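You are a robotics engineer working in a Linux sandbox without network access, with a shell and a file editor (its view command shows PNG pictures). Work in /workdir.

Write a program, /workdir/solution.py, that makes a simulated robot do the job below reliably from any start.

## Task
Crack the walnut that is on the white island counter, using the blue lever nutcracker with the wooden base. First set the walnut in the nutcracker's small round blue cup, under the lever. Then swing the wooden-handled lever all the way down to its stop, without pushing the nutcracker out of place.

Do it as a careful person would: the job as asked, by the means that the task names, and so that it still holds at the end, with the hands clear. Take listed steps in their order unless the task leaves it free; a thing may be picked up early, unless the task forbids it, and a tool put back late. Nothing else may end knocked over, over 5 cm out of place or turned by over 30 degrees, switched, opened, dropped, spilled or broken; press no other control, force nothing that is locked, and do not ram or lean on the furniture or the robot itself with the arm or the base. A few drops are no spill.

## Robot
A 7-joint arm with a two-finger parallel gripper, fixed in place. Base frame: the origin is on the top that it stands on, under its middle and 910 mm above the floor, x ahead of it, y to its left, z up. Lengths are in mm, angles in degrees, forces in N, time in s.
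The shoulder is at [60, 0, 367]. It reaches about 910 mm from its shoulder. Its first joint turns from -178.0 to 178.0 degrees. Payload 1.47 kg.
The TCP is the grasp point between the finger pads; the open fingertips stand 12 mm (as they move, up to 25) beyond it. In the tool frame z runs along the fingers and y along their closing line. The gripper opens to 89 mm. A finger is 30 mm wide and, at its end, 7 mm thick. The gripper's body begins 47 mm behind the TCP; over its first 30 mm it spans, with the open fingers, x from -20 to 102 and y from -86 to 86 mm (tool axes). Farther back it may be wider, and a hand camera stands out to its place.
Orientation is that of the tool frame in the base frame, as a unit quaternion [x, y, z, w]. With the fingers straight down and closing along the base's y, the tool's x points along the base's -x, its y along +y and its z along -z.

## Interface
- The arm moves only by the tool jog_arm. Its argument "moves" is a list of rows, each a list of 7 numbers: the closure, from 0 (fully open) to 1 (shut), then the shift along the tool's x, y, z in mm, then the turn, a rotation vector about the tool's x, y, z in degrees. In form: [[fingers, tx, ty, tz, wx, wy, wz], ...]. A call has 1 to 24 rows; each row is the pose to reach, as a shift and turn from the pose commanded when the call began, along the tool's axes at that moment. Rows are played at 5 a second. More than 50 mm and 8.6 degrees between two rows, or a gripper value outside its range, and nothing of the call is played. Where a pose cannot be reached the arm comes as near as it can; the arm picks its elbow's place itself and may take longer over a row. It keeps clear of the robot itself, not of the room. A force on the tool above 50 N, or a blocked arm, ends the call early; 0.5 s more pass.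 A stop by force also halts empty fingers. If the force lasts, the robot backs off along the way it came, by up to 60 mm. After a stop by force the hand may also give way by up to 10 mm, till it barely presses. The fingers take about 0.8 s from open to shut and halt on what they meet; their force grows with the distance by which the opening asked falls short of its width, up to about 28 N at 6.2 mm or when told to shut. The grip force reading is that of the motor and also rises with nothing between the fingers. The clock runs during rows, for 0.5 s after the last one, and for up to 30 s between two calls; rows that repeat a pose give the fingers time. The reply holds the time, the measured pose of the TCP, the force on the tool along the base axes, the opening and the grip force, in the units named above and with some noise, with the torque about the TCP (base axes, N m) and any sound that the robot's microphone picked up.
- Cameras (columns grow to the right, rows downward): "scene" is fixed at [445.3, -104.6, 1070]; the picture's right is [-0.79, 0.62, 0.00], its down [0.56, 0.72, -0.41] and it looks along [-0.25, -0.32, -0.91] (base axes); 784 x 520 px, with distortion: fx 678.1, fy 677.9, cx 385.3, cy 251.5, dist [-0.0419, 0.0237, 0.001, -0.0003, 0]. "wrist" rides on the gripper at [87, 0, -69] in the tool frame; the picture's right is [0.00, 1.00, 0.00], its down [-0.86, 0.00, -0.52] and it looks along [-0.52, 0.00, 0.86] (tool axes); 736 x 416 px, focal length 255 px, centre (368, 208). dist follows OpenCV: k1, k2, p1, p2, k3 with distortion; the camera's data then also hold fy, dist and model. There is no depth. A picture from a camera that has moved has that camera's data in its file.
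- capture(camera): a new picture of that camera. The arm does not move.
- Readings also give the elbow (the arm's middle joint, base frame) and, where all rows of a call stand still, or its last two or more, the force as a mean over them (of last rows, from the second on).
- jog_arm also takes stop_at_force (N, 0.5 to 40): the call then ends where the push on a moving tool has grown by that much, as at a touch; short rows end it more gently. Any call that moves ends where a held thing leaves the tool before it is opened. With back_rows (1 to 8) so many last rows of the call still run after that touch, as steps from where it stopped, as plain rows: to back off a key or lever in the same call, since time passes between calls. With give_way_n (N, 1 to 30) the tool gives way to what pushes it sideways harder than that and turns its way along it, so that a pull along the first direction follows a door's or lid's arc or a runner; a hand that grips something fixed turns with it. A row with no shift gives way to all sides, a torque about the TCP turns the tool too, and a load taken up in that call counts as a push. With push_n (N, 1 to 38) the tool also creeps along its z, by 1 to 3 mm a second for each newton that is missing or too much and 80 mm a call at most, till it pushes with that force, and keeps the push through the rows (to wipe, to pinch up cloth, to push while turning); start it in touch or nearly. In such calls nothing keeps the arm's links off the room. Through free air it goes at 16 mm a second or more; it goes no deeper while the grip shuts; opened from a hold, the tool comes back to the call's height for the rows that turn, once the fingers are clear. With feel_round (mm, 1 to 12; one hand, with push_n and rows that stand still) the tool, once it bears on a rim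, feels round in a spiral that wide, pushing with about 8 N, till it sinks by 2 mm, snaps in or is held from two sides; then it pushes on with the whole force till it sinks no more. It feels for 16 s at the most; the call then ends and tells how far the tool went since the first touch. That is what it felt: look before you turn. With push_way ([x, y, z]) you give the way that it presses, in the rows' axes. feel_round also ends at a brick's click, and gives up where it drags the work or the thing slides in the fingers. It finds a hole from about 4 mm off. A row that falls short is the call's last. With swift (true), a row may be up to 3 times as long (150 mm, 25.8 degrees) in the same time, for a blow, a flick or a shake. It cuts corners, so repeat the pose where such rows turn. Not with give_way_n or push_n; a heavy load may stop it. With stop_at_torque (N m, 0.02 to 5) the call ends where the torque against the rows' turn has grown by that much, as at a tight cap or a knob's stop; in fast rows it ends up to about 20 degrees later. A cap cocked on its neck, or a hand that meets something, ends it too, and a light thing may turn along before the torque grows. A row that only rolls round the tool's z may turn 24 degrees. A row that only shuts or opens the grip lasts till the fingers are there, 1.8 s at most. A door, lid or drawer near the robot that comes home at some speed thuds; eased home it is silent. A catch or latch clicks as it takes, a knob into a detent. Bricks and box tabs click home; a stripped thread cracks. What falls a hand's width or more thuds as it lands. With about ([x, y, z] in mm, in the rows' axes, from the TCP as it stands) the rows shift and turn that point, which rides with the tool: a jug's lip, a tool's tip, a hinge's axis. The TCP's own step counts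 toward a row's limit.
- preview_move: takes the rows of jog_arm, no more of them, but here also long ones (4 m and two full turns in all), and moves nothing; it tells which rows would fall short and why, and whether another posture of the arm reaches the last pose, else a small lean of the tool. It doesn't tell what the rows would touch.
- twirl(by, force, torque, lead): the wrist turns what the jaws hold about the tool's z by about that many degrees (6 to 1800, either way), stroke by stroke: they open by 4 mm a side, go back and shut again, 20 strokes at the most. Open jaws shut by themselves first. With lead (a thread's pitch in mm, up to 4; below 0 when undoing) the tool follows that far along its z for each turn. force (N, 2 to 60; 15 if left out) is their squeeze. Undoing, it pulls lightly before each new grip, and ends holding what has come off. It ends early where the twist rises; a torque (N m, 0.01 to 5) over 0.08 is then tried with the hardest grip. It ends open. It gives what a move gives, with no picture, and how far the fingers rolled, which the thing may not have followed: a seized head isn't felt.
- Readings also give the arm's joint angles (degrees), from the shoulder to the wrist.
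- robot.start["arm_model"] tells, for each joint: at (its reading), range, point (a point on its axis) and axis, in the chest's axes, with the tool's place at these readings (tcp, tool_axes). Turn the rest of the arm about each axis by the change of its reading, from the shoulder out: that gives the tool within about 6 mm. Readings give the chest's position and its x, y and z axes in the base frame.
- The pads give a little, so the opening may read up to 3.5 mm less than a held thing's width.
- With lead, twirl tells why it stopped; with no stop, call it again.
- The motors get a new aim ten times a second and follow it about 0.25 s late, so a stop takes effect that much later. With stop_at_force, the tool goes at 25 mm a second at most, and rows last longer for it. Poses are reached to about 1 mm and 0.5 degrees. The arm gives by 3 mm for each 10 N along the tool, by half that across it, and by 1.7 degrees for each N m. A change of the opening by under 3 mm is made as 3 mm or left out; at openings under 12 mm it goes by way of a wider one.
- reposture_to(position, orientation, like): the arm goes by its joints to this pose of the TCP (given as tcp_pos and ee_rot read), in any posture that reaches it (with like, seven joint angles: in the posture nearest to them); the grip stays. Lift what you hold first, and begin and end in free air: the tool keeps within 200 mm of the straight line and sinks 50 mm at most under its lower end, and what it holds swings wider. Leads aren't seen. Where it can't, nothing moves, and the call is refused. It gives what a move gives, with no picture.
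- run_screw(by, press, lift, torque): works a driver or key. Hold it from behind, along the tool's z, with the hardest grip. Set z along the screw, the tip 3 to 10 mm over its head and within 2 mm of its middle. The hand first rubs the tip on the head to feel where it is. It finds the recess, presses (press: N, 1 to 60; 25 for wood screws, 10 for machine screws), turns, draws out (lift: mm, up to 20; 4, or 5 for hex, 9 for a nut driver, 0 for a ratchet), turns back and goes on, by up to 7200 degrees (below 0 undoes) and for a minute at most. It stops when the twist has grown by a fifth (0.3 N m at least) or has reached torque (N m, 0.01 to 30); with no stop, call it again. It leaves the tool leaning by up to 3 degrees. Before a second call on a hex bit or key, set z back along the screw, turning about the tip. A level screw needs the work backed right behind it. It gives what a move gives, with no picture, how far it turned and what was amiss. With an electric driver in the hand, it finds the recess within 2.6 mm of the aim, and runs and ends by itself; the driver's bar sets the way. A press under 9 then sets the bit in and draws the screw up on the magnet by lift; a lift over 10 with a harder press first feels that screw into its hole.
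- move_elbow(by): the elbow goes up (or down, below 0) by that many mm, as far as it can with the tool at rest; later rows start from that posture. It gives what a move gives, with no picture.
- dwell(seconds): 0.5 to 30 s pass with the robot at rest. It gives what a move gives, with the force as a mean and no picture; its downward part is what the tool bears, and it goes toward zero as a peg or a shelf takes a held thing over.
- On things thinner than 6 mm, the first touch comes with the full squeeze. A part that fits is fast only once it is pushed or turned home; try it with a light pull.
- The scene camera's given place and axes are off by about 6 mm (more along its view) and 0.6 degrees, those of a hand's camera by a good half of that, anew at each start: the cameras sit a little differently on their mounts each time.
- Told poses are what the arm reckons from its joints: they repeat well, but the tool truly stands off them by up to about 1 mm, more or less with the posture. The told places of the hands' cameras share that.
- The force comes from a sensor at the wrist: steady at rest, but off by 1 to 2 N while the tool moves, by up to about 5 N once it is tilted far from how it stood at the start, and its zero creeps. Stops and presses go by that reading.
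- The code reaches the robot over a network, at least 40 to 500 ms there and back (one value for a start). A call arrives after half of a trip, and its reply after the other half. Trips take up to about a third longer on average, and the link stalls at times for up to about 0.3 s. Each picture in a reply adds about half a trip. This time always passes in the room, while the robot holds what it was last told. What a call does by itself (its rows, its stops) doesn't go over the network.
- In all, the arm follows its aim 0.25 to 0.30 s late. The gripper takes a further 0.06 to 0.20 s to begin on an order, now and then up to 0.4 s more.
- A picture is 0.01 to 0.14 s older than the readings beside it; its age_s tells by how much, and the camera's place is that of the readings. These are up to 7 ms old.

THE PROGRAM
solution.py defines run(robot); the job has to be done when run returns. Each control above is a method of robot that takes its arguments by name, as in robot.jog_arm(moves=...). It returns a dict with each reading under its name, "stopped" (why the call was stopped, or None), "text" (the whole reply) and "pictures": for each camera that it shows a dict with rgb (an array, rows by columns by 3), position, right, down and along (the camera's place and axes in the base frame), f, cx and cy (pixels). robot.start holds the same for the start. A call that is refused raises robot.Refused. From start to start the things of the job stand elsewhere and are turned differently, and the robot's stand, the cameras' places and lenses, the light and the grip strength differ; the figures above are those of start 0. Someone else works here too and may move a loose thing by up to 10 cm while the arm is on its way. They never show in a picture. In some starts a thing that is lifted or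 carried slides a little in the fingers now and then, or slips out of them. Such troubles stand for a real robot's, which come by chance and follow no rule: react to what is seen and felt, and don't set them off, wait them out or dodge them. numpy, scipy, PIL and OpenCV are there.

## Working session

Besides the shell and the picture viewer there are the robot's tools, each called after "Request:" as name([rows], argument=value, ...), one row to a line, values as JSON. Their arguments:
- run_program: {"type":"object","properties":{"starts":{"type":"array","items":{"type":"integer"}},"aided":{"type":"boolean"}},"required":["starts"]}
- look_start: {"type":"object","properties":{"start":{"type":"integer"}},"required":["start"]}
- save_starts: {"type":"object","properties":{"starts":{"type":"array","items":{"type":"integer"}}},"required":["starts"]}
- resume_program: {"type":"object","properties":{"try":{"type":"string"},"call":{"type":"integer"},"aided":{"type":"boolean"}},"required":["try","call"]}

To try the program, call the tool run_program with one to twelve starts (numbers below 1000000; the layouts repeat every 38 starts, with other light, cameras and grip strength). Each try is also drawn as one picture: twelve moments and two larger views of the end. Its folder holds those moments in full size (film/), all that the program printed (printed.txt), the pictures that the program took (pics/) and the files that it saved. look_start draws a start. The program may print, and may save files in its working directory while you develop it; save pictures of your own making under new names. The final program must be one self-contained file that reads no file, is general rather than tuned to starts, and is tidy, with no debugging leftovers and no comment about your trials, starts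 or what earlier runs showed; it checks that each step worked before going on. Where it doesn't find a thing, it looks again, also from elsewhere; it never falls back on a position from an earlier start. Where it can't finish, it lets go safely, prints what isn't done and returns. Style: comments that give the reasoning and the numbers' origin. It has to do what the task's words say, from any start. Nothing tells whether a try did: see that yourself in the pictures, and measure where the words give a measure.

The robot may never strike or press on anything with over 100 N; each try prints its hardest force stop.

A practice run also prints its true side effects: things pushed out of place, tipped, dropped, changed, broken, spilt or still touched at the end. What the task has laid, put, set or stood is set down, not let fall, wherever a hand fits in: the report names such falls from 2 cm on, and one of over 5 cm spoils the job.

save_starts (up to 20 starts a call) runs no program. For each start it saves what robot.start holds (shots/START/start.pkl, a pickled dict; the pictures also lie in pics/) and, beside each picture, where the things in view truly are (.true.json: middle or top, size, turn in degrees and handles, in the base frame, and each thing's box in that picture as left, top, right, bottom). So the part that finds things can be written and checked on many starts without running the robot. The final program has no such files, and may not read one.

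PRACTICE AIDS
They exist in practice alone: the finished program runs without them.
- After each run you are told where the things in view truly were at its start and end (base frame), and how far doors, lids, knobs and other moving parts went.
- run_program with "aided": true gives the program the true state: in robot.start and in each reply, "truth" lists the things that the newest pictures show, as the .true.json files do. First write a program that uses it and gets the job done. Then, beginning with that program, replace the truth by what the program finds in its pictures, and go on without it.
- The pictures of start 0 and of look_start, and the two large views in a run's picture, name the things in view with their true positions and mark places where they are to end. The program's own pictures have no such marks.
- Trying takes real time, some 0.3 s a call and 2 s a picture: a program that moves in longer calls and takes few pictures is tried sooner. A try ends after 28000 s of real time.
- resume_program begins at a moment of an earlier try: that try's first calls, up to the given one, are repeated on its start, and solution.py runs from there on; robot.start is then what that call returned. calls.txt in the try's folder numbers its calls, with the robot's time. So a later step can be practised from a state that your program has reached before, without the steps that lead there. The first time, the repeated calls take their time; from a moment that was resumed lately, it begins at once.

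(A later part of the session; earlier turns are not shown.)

```bash
cd /workdir && cat src/a_geom.py src/dbg.py src/b_arm.py
```

```text
import functools
import itertools

import cv2
import numpy as np
from scipy import ndimage
from scipy.optimize import least_squares
from scipy.spatial.transform import Rotation

UP = np.array([0.0, 0.0, 1.0])

# ---------------------------------------------------------------------------
# Sizes (mm, degrees, N)
# ---------------------------------------------------------------------------

# The robot, from its data sheet; its stand measured in pictures.
SHOULDER = np.array([60.0, 0.0, 367.0])
UPPER_ARM, FOREARM = 298.0, 351.0
WRIST_BACK = 247.0              # TCP to the last bending joint, along the tool
WRIST_OFFSET = 76.0             # ... and across it, on the shoulder's side
FULL_OPENING = 88.8
STAND_PLATE = ((-136, -131, 68), (136, 230, 101))   # overhangs a round foot
STAND_FOOT_RADIUS = 116.0

# The walnut is 38 x 33 x 30 and rests on its flattest side.
NUT_HALF_HEIGHT = 15.0
NUT_RADIUS = 17.0

# The nutcracker, measured in side and top views.  Its frame has the origin on
# the counter under the cup, x along the board away from the hinge, z up.
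BOARD = ((-73.3, -54.2, 0), (209, 54.2, 24))
CUP_RADIUS, CUP_FLOOR, CUP_RIM = 29.0, 32.0, 38.5
HINGE = np.array([-48.0, 0.0, 82.0])
LEVER_REST, LEVER_STOP = 50.0, -5.0     # slope of the lever: sprung up / on its stop
HANDLE_FROM, HANDLE_TO, HANDLE_RADIUS = 157.0, 264.0, 12.0

# Where the walnut's middle sits in the hand (tool frame): 8 mm inside the pads'
# tip and lower edge, so that the leaning fingers clear the counter and the rim.
GRIP = np.array([-7.0, 0.0, 15.5])
PICK_OPENING = 52.0             # 7 mm to spare on each side of the walnut's length


class Unfinished(Exception):
    """The job cannot be carried on; the message says what is not done."""


# ---------------------------------------------------------------------------
# Poses.  A pose is the array [x, y, z of the TCP, heading, lean, roll].  Headings
# are not wrapped, so a path between two poses also says which way the hand turns.
# ---------------------------------------------------------------------------

def direction(azimuth):
    a = np.radians(azimuth)
    return np.array([np.cos(a), np.sin(a), 0.0])


def azimuth_of(v):
    return np.degrees(np.arctan2(v[1], v[0]))


def wrap(angle):
    return (angle + 180.0) % 360.0 - 180.0


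def turn(rotvec):
    return Rotation.from_rotvec(rotvec, degrees=True).as_matrix()


def attitude(heading, lean=0.0, roll=0.0):
    """Tool axes with the camera towards `heading`.  A positive lean swings the
    fingers towards the heading too, which brings the camera on top."""
    ahead, t = direction(heading), np.radians(lean)
    x = ahead * np.cos(t) + UP * np.sin(t)
    z = ahead * np.sin(t) - UP * np.cos(t)
    return np.column_stack([x, np.cross(z, x), z]) @ turn([0, 0, roll])


def axes_of(pose):
    return attitude(*pose[3:])


def holding(point, heading, lean, roll=0.0, grip=GRIP):
    """The pose that puts the hand's point `grip` at `point`."""
    return np.array([*(point - attitude(heading, lean, roll) @ grip), heading, lean, roll])


def shifted(pose, by):
    return pose + np.concatenate([by, np.zeros(3)])


def backed_off(pose, by):
    return shifted(pose, -by * axes_of(pose)[:, 2])


def bearing(point):
    """The azimuth of a point about the arm's first joint."""
    return azimuth_of(point[:3] - SHOULDER)


def around_robot(azimuth, radius, height, turned=0.0, lean=0.0):
    """A pose whose camera faces away from the robot, or `turned` from there."""
    return np.array([*(SHOULDER * [1, 1, 0] + radius * direction(azimuth) + height * UP),
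                     azimuth + turned, lean, 0.0])


def sample_path(poses, step, angle):
    """Poses along a path, at most `step` mm and `angle` degrees apart."""
    path = []
    for a, b in zip(poses, poses[1:]):
        heading, lean, roll = np.abs(b - a)[3:]
        n = np.ceil(max(np.linalg.norm((b - a)[:3]) / step, np.hypot(heading + roll, lean) / angle, 1))
        path += [a + (b - a) * t for t in np.arange(1, n + 1) / n]
    return path


# ---------------------------------------------------------------------------
# Shapes, for keeping the hand clear of things
# ---------------------------------------------------------------------------

def circle(middle, radius, count=24):
    a = np.linspace(0, 2 * np.pi, count, endpoint=False)
    return np.asarray(middle, float) + radius * np.column_stack([np.cos(a), np.sin(a), 0 * a])


def corners(low, high):
    return np.array(list(itertools.product(*zip(low, high))), float)


def to_box(points, low, high):
    d = np.maximum(np.array(low) - points, points - np.array(high))
    return np.linalg.norm(np.maximum(d, 0), axis=-1) + np.minimum(d.max(-1), 0)


def to_cylinder(points, a, b, radius):
    length = np.linalg.norm(b - a)
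    axis = (b - a) / length
    t = (points - a) @ axis
    radial = np.linalg.norm(points - a - t[..., None] * axis, axis=-1) - radius
    axial = np.abs(t - length / 2) - length / 2
    return (np.hypot(np.maximum(radial, 0), np.maximum(axial, 0))
            + np.minimum(np.maximum(radial, axial), 0))


def bar_points(a, b, half_a, half_b=None, step=8.0):
    """Surface points of a bar from a to b whose section is a rectangle in x, y."""
    a, b, half_a = np.array(a, float), np.array(b, float), np.array(half_a, float)
    half_b = half_a if half_b is None else np.array(half_b, float)
    points = []
    for t in np.linspace(0, 1, int(np.linalg.norm(b - a) / step) + 2):
        hx, hy = half_a + t * (half_b - half_a)
        x, y = np.meshgrid(np.linspace(-hx, hx, int(2 * hx / step) + 2),
                           np.linspace(-hy, hy, int(2 * hy / step) + 2))
        keep = (np.abs(x) == hx) | (np.abs(y) == hy) | (t == 0)
        points.append(np.column_stack([x[keep], y[keep], 0 * x[keep]]) + a + t * (b - a))
    return np.vstack(points)


def fingertip(opening):
    """How far the tips stand beyond the TCP: they ride on 55 mm links, 12 mm when open."""
    return np.sqrt(55.0 ** 2 - (opening / 2 - 8.7) ** 2) - 30.0


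def hand_parts(opening):
    """Surface points of the hand's parts in the tool frame, from its outline in pictures."""
    tip, half = fingertip(opening), opening / 2
    elbow_y = np.interp(opening, [0, 36, 89], [46, 62, 81])
    elbow_z = np.interp(opening, [0, 36, 89], [-38, -46, -70])
    parts = [bar_points((0, 0, -47), (0, 0, -155), (22, 52), (38, 46), 12),      # body
             bar_points((0, 0, -155), (0, 0, -200), (38, 38), step=12),          # flange
             bar_points((-45, 0, -85), (-45, 0, -125), (13, 17)),                # box on the back
             bar_points((80, 0, -92), (35, 0, -122), (5, 5)),                    # camera stalk
             bar_points((98, 0, -67), (99, 0, -94), (4, 14), (12, 14)),          # camera
             bar_points((86, 0, -73), (86, 0, -98), (12, 14))]
    for s in (1, -1):
        parts += [bar_points((0, s * (half + 3.5), tip), (0, s * (half + 3.5), tip - 41), (15, 3.5)),
                  bar_points((0, s * (half + 10.5), tip - 10), (0, s * (half + 10.5), tip - 41), (9, 3.5)),
                  bar_points((0, s * (half + 11), tip - 41), (0, s * 22, -50), (15, 6)),
                  bar_points((0, s * (half + 12), tip - 44), (0, s * elbow_y, elbow_z), (10, 6), (7, 6)),
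                  bar_points((0, s * elbow_y, elbow_z), (0, s * 45, -85), (7, 6))]
    return parts


def hand_points(opening):
    return np.vstack(hand_parts(opening))


def elbow_over(wrist):
    """The highest place of the elbow for this place of the wrist."""
    span = np.linalg.norm(SHOULDER - wrist)
    bend = np.arccos(np.clip((FOREARM ** 2 + span ** 2 - UPPER_ARM ** 2) / (2 * FOREARM * span), -1, 1))
    toward = (SHOULDER - wrist) / span
    outward = direction(bearing(wrist))
    above = outward * toward[2] - UP * (toward @ outward)
    return wrist + FOREARM * (toward * np.cos(bend) + above * np.sin(bend))


def wrist_joint(pose):
    """The last bending joint: it is set off from the tool's axis towards the elbow."""
    z = axes_of(pose)[:, 2]
    end = pose[:3] - z * WRIST_BACK
    offset = elbow_over(end + 40 * (UP - direction(bearing(end)))) - end
    offset -= z * (offset @ z)
    return end + offset / max(np.linalg.norm(offset), 1.0) * WRIST_OFFSET


def wrist_balls(pose):
    """Middles of balls of 55 mm that cover the wrist and the forearm's near half."""
    z, joint = axes_of(pose)[:, 2], wrist_joint(pose)
    forearm = elbow_over(joint) - joint
    return np.array([pose[:3] - z * 215, pose[:3] - z * WRIST_BACK] + [joint + t * forearm for t in (0, 0.2, 0.4)])


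class Nutcracker:
    """Where the nutcracker stands: its cup's x, y and the board's azimuth."""

    def __init__(self, x, y, yaw):
        self.place = np.array([x, y, yaw], float)
        self.origin, self.yaw = np.array([x, y, 0.0]), yaw
        self.axes = turn([0, 0, yaw])
        self.facing = bearing(self.origin) + wrap(yaw + 180 - bearing(self.origin))     # heading into the cup

    def to_base(self, local):
        return np.asarray(local, float) @ self.axes.T + self.origin

    def to_local(self, points):
        return (points - self.origin) @ self.axes

    @staticmethod
    def on_lever(along, above=0.0, slope=LEVER_REST):
        """A point of the lever, in the nutcracker's frame."""
        c, s = np.cos(np.radians(slope)), np.sin(np.radians(slope))
        return HINGE + np.array([along * c - above * s, 0.0, along * s + above * c])

    def outlines(self):
        """Corners of convex shapes that cover it."""
        lever = [self.on_lever(along, above) + [0, side, 0] for along in (0, HANDLE_TO) for above in (-13, 13) for side in (-13, 13)]
        return [self.to_base(part) for part in (corners(*BOARD), corners((-70, -30, 24), (0, 30, 130)), lever)]

    def distance(self, points):
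        """From the nutcracker with its lever up.  Heights over board and cup count
        fourfold: they are known far better than where the nutcracker stands."""
        q, lever, side = self.to_local(points), self.on_lever, np.array([0.0, 27.0, 0.0])
        tall = np.array([1.0, 1.0, 4.0])
        return np.min([to_box(q * tall, BOARD[0] * tall, BOARD[1] * tall),
                       to_cylinder(q * tall, 0 * UP, CUP_RIM * tall * UP, CUP_RADIUS),
                       to_box(q, (-64, -16, 24), (-33, 16, 82)),                 # post
                       to_box(q, (-53, -45, 24), (-28, 45, 40)),                 # ribs and bolts
                       to_cylinder(q, HINGE - side, HINGE + side, 19),           # hinge
                       to_cylinder(q, lever(48), lever(48, -20), 16),            # ram
                       to_cylinder(q, HINGE, lever(HANDLE_FROM), 8),
                       to_cylinder(q, lever(HANDLE_FROM), lever(HANDLE_TO), HANDLE_RADIUS)], axis=0)


def stand_outlines():
    """Corners of the convex parts of the robot's stand and column."""
    axis = SHOULDER * [1, 1, 0]
    return [corners(*STAND_PLATE), np.vstack([circle(z * UP, STAND_FOOT_RADIUS) for z in (0, 70)]),
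            np.vstack([circle(axis + z * UP, 64) for z in (100, 300)])]


def to_robot(points):
    """Distance from the robot's stand, base flange and column."""
    axis = SHOULDER * [1, 1, 0]
    return np.min([to_box(points, *STAND_PLATE),
                   to_cylinder(points, 0 * UP, 70 * UP, STAND_FOOT_RADIUS),
                   to_cylinder(points, axis + 100 * UP, axis + 115 * UP, 64),
                   to_cylinder(points, axis + 100 * UP, SHOULDER + 60 * UP, 52)], axis=0)


def DBG(*a):
    with open('dbg.txt', 'a') as f:
        f.write(' '.join(map(str, a)) + '\n')


_LOG = []
def LOG(job, view):
    import json, sys
    tag = sys._getframe(2).f_code.co_name
    _LOG.append(dict(tag=tag, tcp=list(job.arm.reply['tcp_pos']), rot=list(job.arm.reply['ee_rot']), width=job.arm.width(), mount=list(job.mount)))
    DBG('## look', len(_LOG) - 1, tag, job.arm.reply['clock'])
    json.dump(_LOG, open('log.json', 'w'))


# ---------------------------------------------------------------------------
# The arm
# ---------------------------------------------------------------------------

class Kinematics:
    """The arm follows a path with the least motion of its joints, so where its elbow ends up
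    depends on the whole way.  This plays a way through beforehand."""

    def __init__(self, start):
        model, chest, axes = start["arm_model"], np.array(start["chest position"]), np.array(start["chest axes"])
        self.at = np.array(model["at"])
        self.low, self.high = (np.array(model["range"]) + [4, -4]).T       # joints ease off before their ends
        self.points, self.tcp = chest + np.array(model["point"]) @ axes, chest + np.array(model["tcp"]) @ axes
        self.axes, self.tool = np.array(model["axis"]) @ axes, (np.array(model["tool_axes"]) @ axes).T

    def forward(self, joints):
        """TCP, tool axes, and a point on each joint's axis with that axis."""
        rotation, shift, points, axes = np.eye(3), np.zeros(3), [], []
        for point, axis, turned in zip(self.points, self.axes, turn(self.axes * (joints - self.at)[:, None])):
            points.append(rotation @ point + shift)
            axes.append(rotation @ axis)
            rotation, shift = rotation @ turned, points[-1] - rotation @ turned @ point
        return rotation @ self.tcp + shift, rotation @ self.tool, np.array(points), np.array(axes)

    def play(self, joints, poses):
        """The joint angles after this way; None if it is out of reach, or if the elbow sinks
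        more than 80 mm under its highest place and so swings out over the counter."""
        joints = np.array(joints, float)
        for pose in sample_path(poses, 20, 4):
            for _ in range(6):
                tcp, tool, points, axes = self.forward(joints)
                error = np.concatenate([(pose[:3] - tcp) / 1000,        # metres and radians
                                        Rotation.from_matrix(axes_of(pose) @ tool.T).as_rotvec()])
                if np.abs(error).max() < 0.001:
                    break
                jacobian = np.vstack([np.cross(axes, tcp - points).T / 1000, axes.T])
                step = np.degrees(np.linalg.pinv(jacobian) @ error)
                free = ~((joints <= self.low) & (step < 0) | (joints >= self.high) & (step > 0))
                step = np.degrees(np.linalg.pinv(jacobian * free) @ error)
                joints = np.clip(joints + step * min(1, 15 / np.abs(step).max()), self.low, self.high)
            else:
                return None
            if points[3, 2] < elbow_over(points[5])[2] - 80:
                return None
        return joints


class Arm:
    """Moves the tool along paths given in the base frame."""

    MAX_ROWS = 24

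    def __init__(self, robot):
        self.robot, self.reply = robot, robot.start
        self.opening = FULL_OPENING
        self.frame = self.measured()        # position and axes that the next rows count from
        position, axes = self.frame
        self.pose = np.array([*position, bearing(position) + wrap(azimuth_of(axes[:, 0]) - bearing(position)), 0, 0])

    def measured(self):
        return np.array(self.reply["tcp_pos"], float), Rotation.from_quat(self.reply["ee_rot"]).as_matrix()

    def lag(self):
        """How far the TCP stands off its aim; this carries over to nearby poses."""
        return self.measured()[0] - self.frame[0]

    def width(self):
        return self.reply["gripper_width"]

    def joints(self):
        return self.reply["joint angles"]

    def rows(self, poses):
        position, axes = self.frame
        closure = float(np.clip(1 - self.opening / FULL_OPENING, 0, 1))
        return [[closure, *(axes.T @ (pose[:3] - position)).tolist(),
                 *Rotation.from_matrix(axes.T @ axes_of(pose)).as_rotvec(degrees=True).tolist()] for pose in poses]

    def can_follow(self, poses):
        """Whether joints and self-collision allow this path from where the arm is."""
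        path = sample_path([self.pose, *poses], 40, 12)
        keep = np.unique(np.linspace(len(path) - 1, 0, self.MAX_ROWS).round().astype(int))
        try:
            answer = self.robot.preview_move(moves=self.rows([path[i] for i in keep]))
        except self.robot.Refused as e:
            DBG('   refused', e)
            return False
        DBG('   preview', answer["text"][:130])
        return "fall short" not in answer["text"]

    def follow(self, poses, step=35.0, angle=7.0, loaded=False, **options):
        """Go through the poses; False if the move was stopped or fell short.
        `loaded` says that the tool pushes on something and so lags its aim."""
        path = sample_path([self.pose, *poses], step, angle)
        for i in range(0, len(path), self.MAX_ROWS):
            part = path[i:i + self.MAX_ROWS]
            self.reply = self.robot.jog_arm(moves=self.rows(part), **options)
            position, axes = self.measured()
            DBG('   at', position.round(1), (position - part[-1][:3]).round(1), part[-1][3:].round(), [round(j) for j in self.reply['joint angles']], 'E', round(self.reply['elbow'][2] - elbow_over(wrist_joint(part[-1]))[2]), self.reply['ft_force'], self.width(), (self.reply['stopped'] or '')[:70], self.reply.get('heard', ''))

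            def apart(pose):        # a degree weighs as 2 mm; free moves end within 2 mm and 0.5 degrees
                return (np.linalg.norm(pose[:3] - position)
                        + 2 * np.degrees(Rotation.from_matrix(axes.T @ axes_of(pose)).magnitude()))

            if self.reply["stopped"] or (apart(part[-1]) > 7 and not loaded):
                self.pose = np.array([*position, *min([self.pose, *part], key=apart)[3:]])
                self.frame = position, axes
                return False
            self.pose, self.frame = part[-1], (part[-1][:3], axes_of(part[-1]))
        return True

    def swing(self, pose):
        """Go to a high pose on an arc round the robot."""
        a, b = (np.array([bearing(p), np.linalg.norm((p[:3] - SHOULDER)[:2]), p[2], p[3] - bearing(p), p[4]])
                for p in (self.pose, pose))
        steps = 1 + int(abs(b - a)[0] / 20)
        return self.follow([around_robot(*between) for between in np.linspace(a, b, steps + 1)[1:]], step=45, angle=8)

    def set_opening(self, opening):
        self.opening = opening
        self.reply = self.robot.jog_arm(moves=self.rows([self.pose] * 4))
        DBG('   grip', opening, self.width(), self.reply['ft_force'])

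    def reposture(self, pose):
        """Go to a high, upright pose by the joints: elbow up, wrist joints mid-range."""
        like = [bearing(pose), -15, 0, 110, 0, 70, 0]
        try:
            self.reply = self.robot.reposture_to(position=pose[:3].tolist(), like=like,
                                                 orientation=Rotation.from_matrix(axes_of(pose)).as_quat().tolist())
        except self.robot.Refused as e:
            DBG('   refused', e)
            return False
        self.frame = self.measured()
        self.pose = np.array([*self.frame[0], *pose[3:]])
        DBG('   repost', self.pose, self.reply['joint angles'])
        return not self.reply["stopped"]
```

```bash
cd /workdir && cat src/c_vision.py src/c2_clutter.py
```

```text
# ---------------------------------------------------------------------------
# Pictures
#
# Colours are judged by "warmth", log(red / blue) less that of the white counter,
# which cancels the light's strength and cast.  The nutcracker's blue has -0.4, its
# board +0.25, its handle and the walnut +0.5.
# ---------------------------------------------------------------------------

EDGE_MARKS = 48     # sought round each outline


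def ramp(value, zero, one):
    return np.clip((value - zero) / (one - zero), 0, 1)


class View:
    """One picture with its camera.  `hand` is (TCP, tool axes, opening) for the wrist camera."""

    def __init__(self, picture, hand=None):
        self.picture, self.hand = picture, hand
        self.mount(np.zeros(6))
        colour = np.log(np.asarray(picture["rgb"], np.float32) + 8)     # 8 keeps the dark parts' grain small
        grey = colour.mean(2)
        colour -= np.median(colour[grey >= np.percentile(grey, 70)], axis=0)
        self.light = colour.mean(2)
        self.warmth = cv2.GaussianBlur(colour[..., 0] - colour[..., 2], (0, 0), 0.7)
        self.redness = cv2.GaussianBlur(colour @ np.float32([1, -2, 1]), (0, 0), 1.5)     # below 0 for yellowish browns
        self.hidden = np.zeros(grey.shape, np.uint8)
        if hand:
            for part in hand_parts(hand[2]):
                if part[:, 0].max() < 70:                           # not the camera itself
                    self.paint(self.hidden, part @ hand[1].T + hand[0])
            self.hidden = cv2.dilate(self.hidden, np.ones((15, 15), np.uint8))
            self.hidden[int(0.9 * len(grey)):] = 1                  # the gripper's body

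    def ring(self, middles, radius, count=12):
        """Circles of this radius (mm) that face the camera: how balls there would be outlined."""
        sight = middles - self.position
        across = np.cross(sight, self.axes[1])
        frame = np.stack([across, np.cross(sight, across)], axis=-2)
        frame /= np.linalg.norm(frame, axis=-1, keepdims=True)
        return middles[..., None, :] + circle(0 * UP, radius, count)[:, :2] @ frame

    def mount(self, error):
        """Shift (mm) and turn (degrees) the camera from its told place, along its own axes."""
        told = np.array([self.picture[name] for name in ("right", "down", "along")], float)
        self.position = np.array(self.picture["position"], float) + error[:3] @ told
        self.axes = turn(error[3:]).T @ told

    def project(self, points):
        p, q = self.picture, (points - self.position) @ self.axes.T
        x, y = np.moveaxis(q[..., :2] / np.maximum(q[..., 2:], 1), -1, 0)
        if p.get("dist") is not None:
            k1, k2, p1, p2, k3 = p["dist"]
            r = np.minimum(x * x + y * y, 1)
            gain = 1 + r * (k1 + r * (k2 + r * k3))
            x, y = x * gain + 2 * p1 * x * y + p2 * (r + 2 * x * x), y * gain + p1 * (r + 2 * y * y) + 2 * p2 * x * y
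        return np.stack([p["cx"] + p["f"] * x, p["cy"] + p.get("fy", p["f"]) * y], axis=-1) - 0.5    # pixels' middles

    def ground(self):
        """Where each pixel's ray meets the counter's plane (far off, if it rises)."""
        p, (rows, columns) = self.picture, np.indices(self.light.shape)
        rays = np.stack([(columns - p["cx"]) / p["f"], (rows - p["cy"]) / p["f"], np.ones(rows.shape)], -1) @ self.axes
        return self.position + rays * self.position[2] / np.maximum(-rays[..., 2:], 1e-3)

    def paint(self, mask, points):
        """Fill the outline of a convex thing in a mask."""
        points = points[(points - self.position) @ self.axes[2] > 15]
        if len(points):
            cv2.fillConvexPoly(mask, cv2.convexHull(self.project(points).astype(np.int32)), 1)

    def pixel_size(self, point):
        """In mm, at this point."""
        return (point - self.position) @ self.axes[2] / self.picture["f"]

    def read(self, image, pixels):
        """The image at these pixels; NaN where they are outside or behind the hand."""
        where = np.moveaxis(pixels, -1, 0)[::-1]
        return ndimage.map_coordinates(np.where(self.hidden, np.nan, image), where, order=1, cval=np.nan)

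    def at(self, image, points):
        return self.read(image, self.project(points))

    def hull(self, points):
        """The outline of a convex thing in the picture: corners, sides and their outward normals."""
        pixels = self.project(points)
        corners = pixels[cv2.convexHull(pixels.astype(np.float32), returnPoints=False)[:, 0]]
        sides = np.roll(corners, -1, axis=0) - corners
        return corners, sides, sides[:, ::-1] * [1, -1] / np.linalg.norm(sides, axis=1, keepdims=True)

    def edge_marks(self, points, sign, reach):
        """Pixels on the edge of a convex thing that is warmer (sign 1) or colder (-1) than
        what is behind it, sought within `reach` mm of where it is expected."""
        if ((points - self.position) @ self.axes[2]).min() < 30:
            return np.zeros((0, 2))
        span = max(3.0, reach / self.pixel_size(points.mean(0)))
        corners, sides, normals = self.hull(points)
        lengths = np.linalg.norm(sides, axis=1)
        walk = np.linspace(0, lengths.sum(), EDGE_MARKS, endpoint=False)
        k = np.searchsorted(lengths.cumsum(), walk)
        spots = corners[k] + sides[k] * (1 - (lengths.cumsum()[k] - walk) / lengths[k])[:, None]
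        steps = np.arange(-span - 1.5, span + 1.6, 0.25)
        profile = sign * self.read(self.warmth, spots[:, None] + steps[:, None] * normals[k, None])
        drop = np.nan_to_num(profile[:, :-12] - profile[:, 12:], nan=np.inf)        # over 3 pixels
        best = drop.argmax(1)
        good = (0.08 < drop.max(1)) & (drop.max(1) < np.inf) & (0 < best) & (best < drop.shape[1] - 1)
        return (spots + steps[best + 6, None] * normals[k])[good]

    def misfit(self, points, marks):
        """How far (pixels) the marks lie outside the outline of these points."""
        if not len(marks):
            return np.zeros(0)
        corners, _, normals = self.hull(points)
        return (marks @ normals.T - (corners * normals).sum(1)).max(1)


def mean_seen(values, axis, least=1):
    """Mean of the values that are not NaN; NaN where there are fewer than `least`."""
    count = np.isfinite(values).sum(axis)
    return np.where(count >= least, np.nansum(values, axis) / np.maximum(count, 1), np.nan)


def counter_grid(step, reach=850.0):
    """Points of the counter's plane within the arm's reach."""
    x, y = np.meshgrid(*[np.arange(-reach, reach, step)] * 2, indexing="ij")
    return np.stack([x + SHOULDER[0], y, 0 * x], axis=-1)


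# ---------------------------------------------------------------------------
# Finding the nutcracker
# ---------------------------------------------------------------------------

def spot_nutcracker(views):
    """Try every blue spot as the cup, with the board every way round; None if nothing fits."""
    blue = [ramp(view.warmth, -0.05, -0.2) for view in views]
    wood = [ramp(view.warmth, 0.08, 0.16) * ramp(view.light, -1.2, -0.8) for view in views]
    plain = [ramp(np.abs(view.warmth), 0.16, 0.08) for view in views]

    def share(images, points):
        seen = np.array([view.at(image, points) for view, image in zip(views, images)])
        return mean_seen(mean_seen(seen, 0), -1, points.shape[-2] // 3)

    cups = counter_grid(6).reshape(-1, 3)
    cups = cups[share(blue, cups[:, None] + CUP_FLOOR * UP) > 0.6]
    cup, around = circle(CUP_RIM * UP, 15, 6), circle(BOARD[1][2] * UP, 46, 12)
    fit = np.nan_to_num(share(blue, cups[:, None] + cup) * np.minimum(share(wood, cups[:, None] + around), 0.6))
    options = [Nutcracker(x, y, yaw) for x, y, _ in cups[np.argsort(-fit)[:60]] for yaw in range(0, 360, 4)]
    if not options:
        return None
    lever = Nutcracker.on_lever
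    parts = [(blue, cup), (blue, [lever(d) for d in range(0, 140, 20)]),
             (wood, [(u, v, 24) for u in range(50, 205, 30) for v in (-44, 0, 44)]),
             (wood, [lever(d) for d in range(175, 260, 20)]),
             (plain, [(u, v, 8) for u in range(50, 205, 50) for v in (-72, 72)] + [(230, -30, 8), (230, 30, 8)])]
    shares = np.array([share(images, np.array([o.to_base(part) for o in options])) for images, part in parts])
    scores = np.nan_to_num(shares, nan=0.6).prod(0)         # a part out of view counts as a middling match
    DBG('spot', scores.max().round(2), shares[:, scores.argmax()].round(2))
    return options[scores.argmax()] if scores.max() > 0.3 else None


def fit_nutcracker(views, guess, mount=None):
    """Fit the outlines of board, cup and handle.  The camera's error on its mount is the same
    in all pictures, so it is fitted too, unless given.  Returns the nutcracker (None if the
    outlines do not match) and that error."""
    ring = circle(0 * UP, 1)[:, [2, 0, 1]] @ turn([0, LEVER_REST, 0])
    parts = [(1, corners(np.add(BOARD[0], 2 * UP), BOARD[1])),      # rounded underneath
             (-1, np.vstack([circle(BOARD[1][2] * UP, CUP_RADIUS - 2, 48), circle(CUP_RIM * UP, CUP_RADIUS, 48)])),
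             (1, np.vstack([HANDLE_RADIUS * ring + Nutcracker.on_lever(d) for d in (HANDLE_FROM, HANDLE_TO)]))]
    start = state = np.concatenate([guess.place, np.zeros(6) if mount is None else mount])
    # The mount's spread is the data sheet's, taken as a third of that because neighbouring marks err alike.
    spread = np.array([100, 100, 10, 2, 2.5, 4.5, 0.25, 0.25, 0.25]) / np.repeat([3, 3 if mount is None else 300], [3, 6])

    def pairs(state):
        cracker = Nutcracker(*state[:3])
        for view in views:
            view.mount(state[3:])
            for sign, part in parts:
                yield view, sign, cracker.to_base(part)

    def misfits(state):
        return np.concatenate([view.misfit(part, m) for (view, _, part), m in zip(pairs(state), marks)])

    for reach in (14, 8, 4, 4):
        marks = [view.edge_marks(part, sign, reach) for view, sign, part in pairs(state)]
        state = least_squares(lambda s: np.concatenate([misfits(s), (s - start) / spread]), state,
                              loss="soft_l1", f_scale=0.7).x
    close = np.abs(misfits(state)) < 1.5
    DBG('fit', state.round(2), len(close), close.mean().round(2))
    return (Nutcracker(*state[:3]) if close.sum() >= max(25 * len(views), len(close) / 2) else None), state[3:]


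def cup_is_filled(view, cracker):
    """Whether a good part of the cup's middle shows brown instead of blue; the ram may hide half."""
    spots = cracker.to_base(np.vstack([circle(CUP_RIM * UP, r, 8) for r in (5, 11)]))
    DBG('filled', (view.at(view.warmth, spots) > 0.1).mean())
    return (view.at(view.warmth, spots) > 0.1).mean() > 0.25


# ---------------------------------------------------------------------------
# Finding the walnut
# ---------------------------------------------------------------------------

def walnut_likeness(view, middles):
    """For each place, the share of directions in which a brown disc of the walnut's size ends.
    Orange things are warmer than it (over 0.85), the floor's wood is redder."""
    likeness = np.zeros(len(middles))
    brown = (view.at(view.warmth, middles) > 0.2) & (view.at(view.redness, middles) < 0.05)
    inside, outside = (view.at(view.warmth, view.ring(middles[brown], r)) for r in (10, 23))
    ground = np.where(np.isclose(middles[brown, 2:], BOARD[1][2] + NUT_HALF_HEIGHT), 0.25, 0.0)
    ends = ramp(inside, 0.15, 0.25) * ramp(inside - outside, 0.04, 0.14) * ramp(outside - ground, 0.3, 0.15)
    likeness[brown] = np.nan_to_num(mean_seen(ends, -1, 9) * ramp(mean_seen(inside, -1), 1.0, 0.85))
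    return likeness


def fit_walnut(views, guess):
    """Fit a ball's outline at the guess's height.  Returns its middle and, for each
    picture, the share of the outline along which an edge lies within 2.5 mm."""
    def misfits(state):
        middle = np.array([*state[:2], guess[2]])
        return [view.misfit(view.ring(middle, state[2], 24), m) * view.pixel_size(guess) for view, m in zip(views, marks)]

    start = state = np.array([*guess[:2], NUT_RADIUS])
    for reach in (8, 6):
        marks = [view.edge_marks(view.ring(np.array([*state[:2], guess[2]]), state[2], 24), 1, reach) for view in views]
        state = least_squares(lambda s: np.concatenate([*misfits(s), 0.3 * (s - start)]), state, loss="soft_l1",
                              bounds=([-np.inf, -np.inf, NUT_RADIUS - 2.5], [np.inf, np.inf, NUT_RADIUS + 2.5])).x
    return np.array([*state[:2], guess[2]]), np.array([(np.abs(m) < 2.5).sum() / EDGE_MARKS for m in misfits(state)])


def spot_walnut(views, places, least=0.4):
    """The walnut's middle, sought at these places, or None.  Of several pictures two must show
    it.  In full view it matches to 0.85 or more, other round brown things to 0.6."""
    likeness = np.array([walnut_likeness(view, places) for view in views])
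    needed = min(2, len(views))
    scores = np.sort(likeness, axis=0)[-needed]
    scores = np.where(scores > 0.6, scores + 0.1 * likeness.sum(0), 0)
    found = []
    while scores.any() and len(found) < 6:
        k = scores.argmax()
        middle, roundness = fit_walnut([v for v, like in zip(views, likeness[:, k]) if like > 0.6], places[k])
        found.append((np.sort(roundness)[-needed] * np.sort(likeness[:, k])[-needed], middle))
        scores[np.linalg.norm(places - places[k], axis=1) < 25] = 0
    DBG('nut', [(round(float(q), 2), m.round().tolist()) for q, m in found])
    quality, middle = max(found, key=lambda entry: entry[0], default=(0, None))
    return middle if quality > least else None


def resting_places(cracker):
    """Where the walnut's middle can be: over the counter, the board or the cup's floor."""
    places = counter_grid(4, 750).reshape(-1, 3)
    local = cracker.to_local(places)
    places[to_box(local + UP, *BOARD) < 0, 2] = BOARD[1][2]
    places[np.linalg.norm(local, axis=1) < CUP_RADIUS, 2] = CUP_FLOOR
    by_the_post = (local[:, 0] < -CUP_RADIUS / 2) & (to_box(local + UP, *BOARD) < NUT_RADIUS)
    return places[~by_the_post] + NUT_HALF_HEIGHT * UP


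# ---------------------------------------------------------------------------
# Mapping the other things on the counter
# ---------------------------------------------------------------------------

CELL = 6.0          # of the map; a drinking glass's rim shows about this wide


def bare_counter(view):
    """Pixels of wide, pale, colourless areas without edges.  The marble's veins and the
    grain change the light by under 1.8 % a pixel; outlines of glass and china by more."""
    slope = ndimage.gaussian_gradient_magnitude(view.light, 1.2)
    bare = (slope < 0.018) & (np.abs(ndimage.gaussian_filter(view.warmth, 1.5)) < 0.13) & (view.light > -0.6)
    labels, _ = ndimage.label(ndimage.binary_erosion(bare, border_value=1))
    return (labels > 0) & (np.bincount(labels.ravel())[labels] > 2000)      # a glass's mouth is smaller


def counter_top(views, bare, grid):
    """Which points of the grid are on the island: the hull of those that mostly look bare."""
    share = mean_seen(np.array([view.at(mask.astype(float), grid) for view, mask in zip(views, bare)]), 0, 2)
    labels, _ = ndimage.label(share > 0.7)
    cells = np.argwhere(labels == np.bincount(labels[labels > 0], minlength=1).argmax())
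    return cv2.fillConvexPoly(np.zeros(labels.shape, np.uint8), cv2.convexHull(cells[:, ::-1].astype(np.int32)), 1) > 0


class Clutter:
    """The space over the counter, carved by the pictures: a cell is free if any of them shows
    bare counter through it, and taken if three or more show an unknown thing there."""

    LEVELS = 50     # 300 mm; the hand travels higher than that where it has not looked

    def __init__(self, views, cracker, nut):
        bare, grid = [bare_counter(view) for view in views], counter_grid(CELL)
        self.corner, top = grid[0, 0], counter_top(views, bare, grid)

        # Shadows have edges too: the stand's reaches 25 mm out, the walnut's 15 mm.
        lit = (to_box(grid + STAND_PLATE[0][2] * UP, *STAND_PLATE) > 25) & (np.linalg.norm(grid - nut * [1, 1, 0], axis=-1) > NUT_RADIUS + 15)
        cells = np.argwhere((top & lit)[..., None] & (np.arange(self.LEVELS) >= 2))
        votes = np.zeros(len(cells))
        for view, mask in zip(views, bare):
            known = np.zeros(mask.shape, np.uint8)
            for part in [*cracker.outlines(), *stand_outlines(), view.ring(nut, NUT_RADIUS)]:
                view.paint(known, part)
            behind = np.moveaxis((view.ground() - self.corner)[..., :2] / CELL, -1, 0)
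            unknown = ndimage.map_coordinates(top, behind, order=0) & ~ndimage.binary_dilation(known, iterations=5)
            evidence = np.where(view.hidden, 0, np.where(mask, -len(views), unknown))
            votes += ndimage.map_coordinates(evidence, view.project(self.corner + CELL * cells).T[::-1], order=0)
            cells, votes = cells[votes >= 0], votes[votes >= 0]
        taken = np.zeros((*top.shape, self.LEVELS), bool)
        taken[tuple(cells[votes >= 3].T)] = True

        # A glass shows only its rim, up to 120 mm high, so what is that low counts as solid down
        # to the counter.  Specks, and lumps that float higher, are chance overlaps of other things.
        rim = int(120 / CELL)
        labels, _ = ndimage.label(taken, np.ones((3, 3, 3)))
        taken &= ((np.bincount(labels.ravel()) >= 40) & np.isin(np.arange(labels.max() + 1), labels[..., :rim]))[labels]
        taken[..., rim::-1] = np.logical_or.accumulate(taken[..., rim::-1], axis=-1)
        self.raw = taken
        self.field = np.full(taken.shape, 1000.0)
        if taken.any():     # outlines are blurred, so things end half a cell inside the taken space
            self.field = CELL * (ndimage.distance_transform_edt(~taken) - ndimage.distance_transform_cdt(taken) + taken + 0.5)

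    def distance(self, points):
        return ndimage.map_coordinates(self.field, ((points - self.corner) / CELL).T, order=1, mode="nearest")
```

```bash
cd /workdir && cat src/d_plan.py src/e_job.py
```

```text
# ---------------------------------------------------------------------------
# Planning
#
# The cup lies under the raised lever, so the hand has to come in leaning far over
# with its camera on top.  That takes the last joint close to one of its two ends.
# `side` (+1 or -1) says which: the hand turns that way from the arm's own heading
# to pick the walnut, and keeps to that side from then on.
# ---------------------------------------------------------------------------

AMPLE = 20.0        # a gap that covers the errors of the cameras and of the shapes above
LEAN = 55.0         # of a grasp; near the placing lean, so the walnut arrives lying flat


class Room:
    """Everything that the hand has to keep clear of."""

    def __init__(self, cracker, clutter):
        self.cracker, self.clutter = cracker, clutter

    def distance(self, points):
        """Other things count as half as far away: their shapes are only roughly known."""
        return np.min([to_robot(points), self.cracker.distance(points), self.clutter(points) / 2], axis=0)

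    def clearance(self, poses, hand):
        """The least gap that hand and wrist leave at any of the poses.  The counter's
        height is known exactly, so 4 mm above it are as good as 20 beside a thing."""
        points = np.vstack([hand @ axes_of(pose).T + pose[:3] for pose in poses])
        balls = np.vstack([wrist_balls(pose) for pose in poses])
        return min(self.distance(points).min(), 5 * points[:, 2].min(), balls[:, 2].min() - 55,
                   (np.min([to_robot(balls), self.cracker.distance(balls), self.clutter(balls)]) - 55))


def grasps(room, nut):
    """Poses that can take the walnut, best first: room round the hand counts most, then a
    lean near LEAN, then a heading across the arm, where its wrist has the most play."""
    hand, ranked = hand_points(PICK_OPENING)[::2], []
    for lean in (LEAN, 60, 65, 45, 35, 20):
        for turned in (side * t for side in (1, -1) for t in range(50, 245, 5)):
            pose = holding(nut, bearing(nut) + turned, lean)
            if abs(turned + wrap(bearing(nut) - bearing(backed_off(pose, WRIST_BACK)))) > 205:
                continue        # beyond the last joint's range
            gap = room.clearance([pose], hand)
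            if gap > 0:
                gap = min(gap, room.clearance([backed_off(pose, d) for d in (25, 55, 100)], hand))
                ranked.append((min(gap, AMPLE) - abs(lean - LEAN) / 8 - abs(abs(turned) - 80) / 40, gap, pose))
    ranked.sort(key=lambda entry: -entry[0])
    DBG('grasps', [(float(round(s, 1)), float(round(g, 1)), round(p[3] - bearing(nut)), round(p[4])) for s, g, p in ranked[:6]])
    return [pose for _, gap, pose in ranked if gap > 0]


def elbow_ahead(pose):
    """How far the elbow stands out from the first joint's axis, towards the wrist.
    At 52 mm the upper arm is upright and joints 1 and 3 line up; an arm that comes
    down from there twists round until they reach their ends."""
    wrist = wrist_joint(pose)
    return (elbow_over(wrist) - SHOULDER) @ direction(bearing(wrist))


def routes(room, start, goal, side, hand, keep_low):
    """Clear ways from start to goal, shortest first: straight, or by one or two poses in
    between.  With keep_low, height counts as length: a walnut that slips must not fall far."""
    middle = bearing((start + goal) / 2)
    levels = [(r, z, 80, LEAN) for r in (240, 290, 340) for z in (65, 130)]     # radius, height, turned, lean
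    levels += [(r, z, 110, LEAN) for r in (300, 380, 460) for z in (220, 370)] + [(580, 400, 80, 0)]
    stops = [start, goal] + [around_robot(middle + a, r, z, side * turned, lean)
                             for a in (-30, -15, 0, 15, 30) for r, z, turned, lean in levels]
    stops += [shifted(pose, min(up, 400 - pose[2]) * UP) for pose in (start, goal) for up in (120, 300)]
    gaps = [room.clearance([pose], hand) for pose in (start, goal)]

    @functools.cache
    def leg(i, j):
        """The elbow's least distance ahead on a leg, or None if the leg is not clear."""
        path = sample_path([stops[i], stops[j]], 20, 8)
        needed = min([0.75 * AMPLE] + [gaps[k] - 2 for k in (i, j) if k < 2])
        return min(map(elbow_ahead, path)) if room.clearance(path, hand) >= needed else -np.inf

    @functools.cache
    def length(i, j):
        step = stops[j] - stops[i]
        return np.linalg.norm(step[:3]) + np.linalg.norm(step[3:]) + (5 * stops[j][2] if keep_low else 0)

    hubs = range(2, len(stops))
    ways = [(0, 1)] + [(0, i, 1) for i in hubs] + [(0, i, j, 1) for i in hubs for j in hubs if i != j]
    ways.sort(key=lambda way: sum(map(length, way, way[1:])))
    for ahead in (100, 60, 20, -1000):
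        ahead = min(ahead, elbow_ahead(start) - 10, elbow_ahead(goal) - 10)
        for way in list(ways):
            if all(leg(*pair) >= ahead for pair in (way[:2], way[-2:], *zip(way, way[1:]))):
                ways.remove(way)
                DBG('  route', ahead, [stops[i].round().tolist() for i in way])
                yield [stops[i] for i in way[1:]]


# ---------------------------------------------------------------------------
# The job
# ---------------------------------------------------------------------------

# Survey poses: azimuth from the nutcracker's, radius, turn from the arm's heading, lean.  The
# first five look in towards the robot, the others outwards, so that nothing hides in all of them.
SURVEY = [(a, 400, 0, 15) for a in (-60, -30, 0, 30, 60)] + [(a, 280, -160, 10) for a in (54, 18, -18, -54)]
SURVEY_HEIGHT = 400.0           # 100 mm over the raised handle
SQUEEZE = 15.0                  # an opening far enough under the walnut's width for the full grip
OVER_RIM = 62.0                 # the walnut's middle on its way in: 8 mm of air under it
PRESS_AT = 235.0                # along the lever: 30 mm from the handle's end


def lifted(grasp):
    return shifted(backed_off(grasp, 45), 5 * UP)


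def at_cup(cracker, side, back=0.0):
    """The walnut held over the cup, or `back` before it.  Lean, heading and roll bring the
    hand in under the lever with the camera passing beside it."""
    point = cracker.origin + back * direction(cracker.yaw + side * 14) + OVER_RIM * UP
    return holding(point, cracker.facing + side * 14, 68, side * 15)


def on_handle(cracker, side, slope, follow, above=0.0):
    """The shut fingertips across the handle, leaning by the share `follow` of the lever's slope."""
    point = cracker.to_base(cracker.on_lever(PRESS_AT, HANDLE_RADIUS + above, slope))
    return holding(point, cracker.facing, -follow * max(slope, 0), -90 * side, fingertip(0) * UP)


class Job:
    def __init__(self, robot):
        self.robot, self.arm, self.kinematics = robot, Arm(robot), Kinematics(robot.start)
        self.mount = np.zeros(6)    # the wrist camera's error
        self.room = None
        self.side = 0               # 0 while the hand is up, clear of everything
        self.blocked = []           # grasps that ran into something

    # Looking

    def look(self):
        view = View(self.robot.capture(camera="wrist")["pictures"]["wrist"], (*self.arm.measured(), self.arm.width()))
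        view.mount(self.mount)
        LOG(self, view)
        return view

    def go_home(self):
        home = around_robot(bearing(self.arm.pose), 400, 420)
        self.arm.swing(home)
        self.arm.reposture(home)

    def survey(self):
        """Find the nutcracker, the walnut and what else stands round them; returns the walnut."""
        self.go_home()
        ahead = bearing(self.room.cracker.origin if self.room else self.arm.pose)
        cracker, views = None, []
        for offset in (0, -35, 35, -70, 70, -105, 105):
            rise = 80 if views else 0       # a second round looks from higher up as well
            if not self.arm.swing(around_robot(ahead + offset, 400, SURVEY_HEIGHT + 60, lean=15)):
                continue
            guess = spot_nutcracker([self.look()]) or cracker
            if guess is None:
                continue
            middle = ahead + offset if views else bearing(guess.origin)
            poses = [around_robot(middle + a, r, SURVEY_HEIGHT + rise, turned, lean) for a, r, turned, lean in SURVEY]
            views = [self.look() for pose in poses if self.arm.swing(pose)]
            self.go_home()
            cracker, mount = fit_nutcracker(views, spot_nutcracker(views) or guess)
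            nut = spot_walnut(views, resting_places(cracker)) if cracker else None
            if nut is not None:
                self.mount, self.room = mount, Room(cracker, Clutter(views, cracker, nut).distance)
                return nut
        raise Unfinished("the walnut was not found" if cracker else "the nutcracker was not found")

    def walnut_near(self, expected):
        """Where a new picture shows the walnut: as expected, or clearly somewhere near; else None."""
        views, places = [self.look()], resting_places(self.room.cracker)
        away = np.linalg.norm((places - expected)[:, :2], axis=1)
        nut = spot_walnut(views, places[away < 12])
        return nut if nut is not None else spot_walnut(views, places[away < 130], least=0.7)

    # Moving

    def ways(self, start, joints, goal, side, opening, then=(), carrying=False):
        """Clear routes that the arm can follow, each with the joint angles after `then`."""
        for way in itertools.islice(routes(self.room, start, goal, side, hand_points(opening)[::2], carrying), 20):
            end = self.kinematics.play(joints, [start, *way, *then])
            if end is not None:
                yield way, end

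    def travel(self, goal, then=(), carrying=False):
        """Go to the goal in such a way that the poses `then` can follow."""
        arm = self.arm
        for way, _ in self.ways(arm.pose, arm.joints(), goal, self.side, arm.width(), then, carrying):
            if arm.can_follow([*way, *then]):
                return arm.follow(way, step=25 if carrying else 35)
        return False

    def withdraw(self):
        """Bring the hand up, clear of everything."""
        if self.side:
            if not any(self.travel(around_robot(bearing(self.arm.pose), r, 400, self.side * 80)) for r in (580, 480)):
                raise Unfinished("the hand has no clear way up")
            self.side = 0
            self.go_home()

    def stretch_out(self):
        """From far out the elbow stays on top as the hand comes down."""
        if not self.side:
            self.arm.swing(around_robot(bearing(self.arm.pose), 580, 400))

    # The walnut

    def holds_walnut(self):
        return self.arm.opening == SQUEEZE and 25 < self.arm.width() < 42

    def approach(self, nut):
        """Go to 100 mm before the best grasp from which the walnut can also be brought to the cup."""
        arm, cracker = self.arm, self.room.cracker
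        options = [g for g in grasps(self.room, nut) if all(np.abs(g - bad).max() > 12 for bad in self.blocked)][:20]
        for _ in range(2):
            self.stretch_out()
            for grasp in options:
                side = np.sign(grasp[3] - bearing(nut))
                if self.side == -side:
                    continue
                then = [grasp, lifted(grasp)]
                for way, joints in itertools.islice(
                        self.ways(arm.pose, arm.joints(), backed_off(grasp, 100), side, PICK_OPENING, then), 2):
                    onward = self.ways(lifted(grasp), joints, at_cup(cracker, side, 130), side, 2 * NUT_RADIUS,
                                       [at_cup(cracker, side)], carrying=True)
                    if any(onward) and arm.can_follow([*way, *then]):
                        self.side = side
                        return grasp if arm.follow(way) else None
            if not self.side:
                break
            self.withdraw()
        raise Unfinished("the hand cannot get at the walnut where it lies")

    def pick(self, nut):
        """Try to take the walnut.  If that fails, returns where it is seen now, or None."""
        arm = self.arm
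        arm.set_opening(PICK_OPENING)
        grasp = self.approach(nut)
        if grasp is None:
            return None
        for next_stop in (35, 0):
            seen = self.walnut_near(nut)
            if seen is None or np.linalg.norm(seen - nut) > 8:
                break
            grasp, nut = shifted(grasp, seen - nut), seen
            if not arm.follow([shifted(backed_off(grasp, next_stop), -arm.lag())], step=10, stop_at_force=5):
                self.blocked.append(grasp)
                break
        else:
            arm.set_opening(SQUEEZE)
            if self.holds_walnut():
                arm.follow([lifted(grasp)], step=15)
            if self.holds_walnut():
                return None
            arm.set_opening(PICK_OPENING)
        arm.follow([backed_off(grasp, 100)], step=20)
        return self.walnut_near(nut)

    def set_down(self, floor):
        """Lower the held walnut until it or a finger touches, let go and draw the fingers away."""
        arm = self.arm
        height = (arm.pose[:3] + axes_of(arm.pose) @ GRIP)[2] - (floor + NUT_HALF_HEIGHT)
        arm.follow([shifted(arm.pose, -(height + 3) * UP)], step=2, stop_at_force=4)
        arm.follow([shifted(arm.pose, 1.5 * UP)])       # takes the load off the fingers
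        arm.set_opening(arm.width() + 9)
        arm.follow([shifted(arm.pose, 8 * UP), shifted(backed_off(arm.pose, 50), 8 * UP)], step=8)

    def place(self):
        """Bring the held walnut to the cup.  Returns where it is seen afterwards, or None."""
        arm, side, cracker = self.arm, self.side, self.room.cracker
        before = at_cup(cracker, side, 130)
        if self.travel(before, [at_cup(cracker, side)], carrying=True) and self.holds_walnut():
            cracker, _ = fit_nutcracker([self.look()], cracker, self.mount)
            if cracker and arm.follow([at_cup(cracker, side, 45)], step=20) and self.holds_walnut():
                if arm.follow([shifted(at_cup(cracker, side), -arm.lag())], step=10, stop_at_force=5):
                    self.centre_over(cracker)
                    self.set_down(CUP_FLOOR)
                arm.follow([before], step=20)
                if not self.holds_walnut():
                    return self.walnut_near(cracker.origin)
        if self.holds_walnut():
            self.set_down(0)
        return None

    def centre_over(self, cracker):
        """The fingers centre the walnut sideways; how far out it sits in them is seen against the cup."""
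        middle, [match] = fit_walnut([self.look()], cracker.origin + OVER_RIM * UP)
        ahead = direction(self.arm.pose[3])
        DBG('centre', (cracker.origin - middle).round(1), match)
        if match > 0.2:     # the fingers hide its sides
            self.arm.follow([shifted(self.arm.pose, ahead * np.clip((cracker.origin - middle) @ ahead, -8, 8))], step=4)

    # The lever

    def go_over_handle(self):
        """Returns the share of the lever's slope that the hand can follow within its reach."""
        cracker = self.room.cracker
        self.arm.set_opening(0)
        for _ in range(2):
            self.stretch_out()
            self.side = self.side or 1
            for follow in (0.6, 0.45, 0.3, 0.15):
                top, *stroke = [on_handle(cracker, self.side, slope, follow, above)
                                for slope, above in ((LEVER_REST, 40), (35, 0), (15, 0), (LEVER_STOP - 2, 0))]
                if np.linalg.norm(wrist_joint(top) - SHOULDER) < UPPER_ARM + FOREARM - 20 and self.travel(top, stroke):
                    return follow
            self.withdraw()
        raise Unfinished("the walnut is in the cup, but the hand cannot get to the lever")

    def stroke(self, follow, most):
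        """Push the lever down until it is on its stop or takes `most` N, and let it up again.
        True if it was on its stop."""
        arm, cracker = self.arm, self.room.cracker

        def pose(slope, above=0.0):
            return on_handle(cracker, self.side, slope, follow, above)

        def push():
            return arm.reply["ft_force"][2]

        # The ram meets the walnut at a slope of about 3 degrees.  From there on, arm and
        # lever yield so that the push grows by up to 11 N for each degree asked.
        slope, last = 8.0, LEVER_STOP - 1.5
        moving = arm.follow([pose(s) for s in np.linspace(LEVER_REST + 2, slope, 12)], step=20, loaded=True)
        while moving and push() < most and slope > last:
            slope = max(last, slope - min(3, (most + 5 - push()) / 11))
            moving = arm.follow([pose(slope)] * 2, step=2.5 if slope > LEVER_STOP + 1 else 1.2, loaded=True)
        height = arm.measured()[0][2] - fingertip(0) - HANDLE_RADIUS - HINGE[2]
        reached, bearing_on = np.degrees(np.arcsin(height / PRESS_AT)), push() > 8
        DBG('stroke', slope, reached, push())
        arm.follow([pose(s) for s in np.linspace(reached + 2, LEVER_REST + 2, 14)] + [pose(LEVER_REST, 40)],
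                   step=20, loaded=True)
        return bearing_on and reached < LEVER_STOP + 0.8

    def crack(self):
        """True once the lever has been on its stop with the walnut under it."""
        follow, cracker = self.go_over_handle(), self.room.cracker
        if not cup_is_filled(self.look(), cracker):
            return False
        # The shell breaks under the first stroke and collapses when the lever lets off, so it takes
        # a second one to reach the stop.  The pushes stay under the 50 N at which the arm gives up.
        if not any(self.stroke(follow, most) for most in (34, 34, 42, 42)):
            raise Unfinished("the walnut is in the cup, but the lever did not go down to its stop")
        view = self.look()
        after, _ = fit_nutcracker([view], cracker, self.mount)
        if after is None or np.linalg.norm(after.origin - cracker.origin) > 20:
            print("The nutcracker is not seen in its old place.")
            return True
        return cup_is_filled(view, cracker)

    def do(self):
        nut = None
        for _ in range(12):
            if nut is None:
                self.withdraw()
                nut = self.survey()
            if np.linalg.norm((nut - self.room.cracker.origin)[:2]) > CUP_RADIUS / 2:
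                nut = self.pick(nut)
                if self.holds_walnut():
                    nut = self.place()
            elif self.crack():
                return
            else:
                nut = None
        raise Unfinished("the walnut would not stay in the hand or the cup")

    def finish(self):
        if self.holds_walnut():
            self.set_down(0)
        self.withdraw()


def run(robot):
    job = Job(robot)
    try:
        job.do()
        print("The walnut is cracked: the lever has been down to its stop.")
    except (Unfinished, robot.Refused) as reason:
        print(f"Not done, the walnut is not cracked: {reason}.")
    try:
        job.finish()
    except (Unfinished, robot.Refused) as reason:
        print(f"The hand stays where it is: {reason}.")
```

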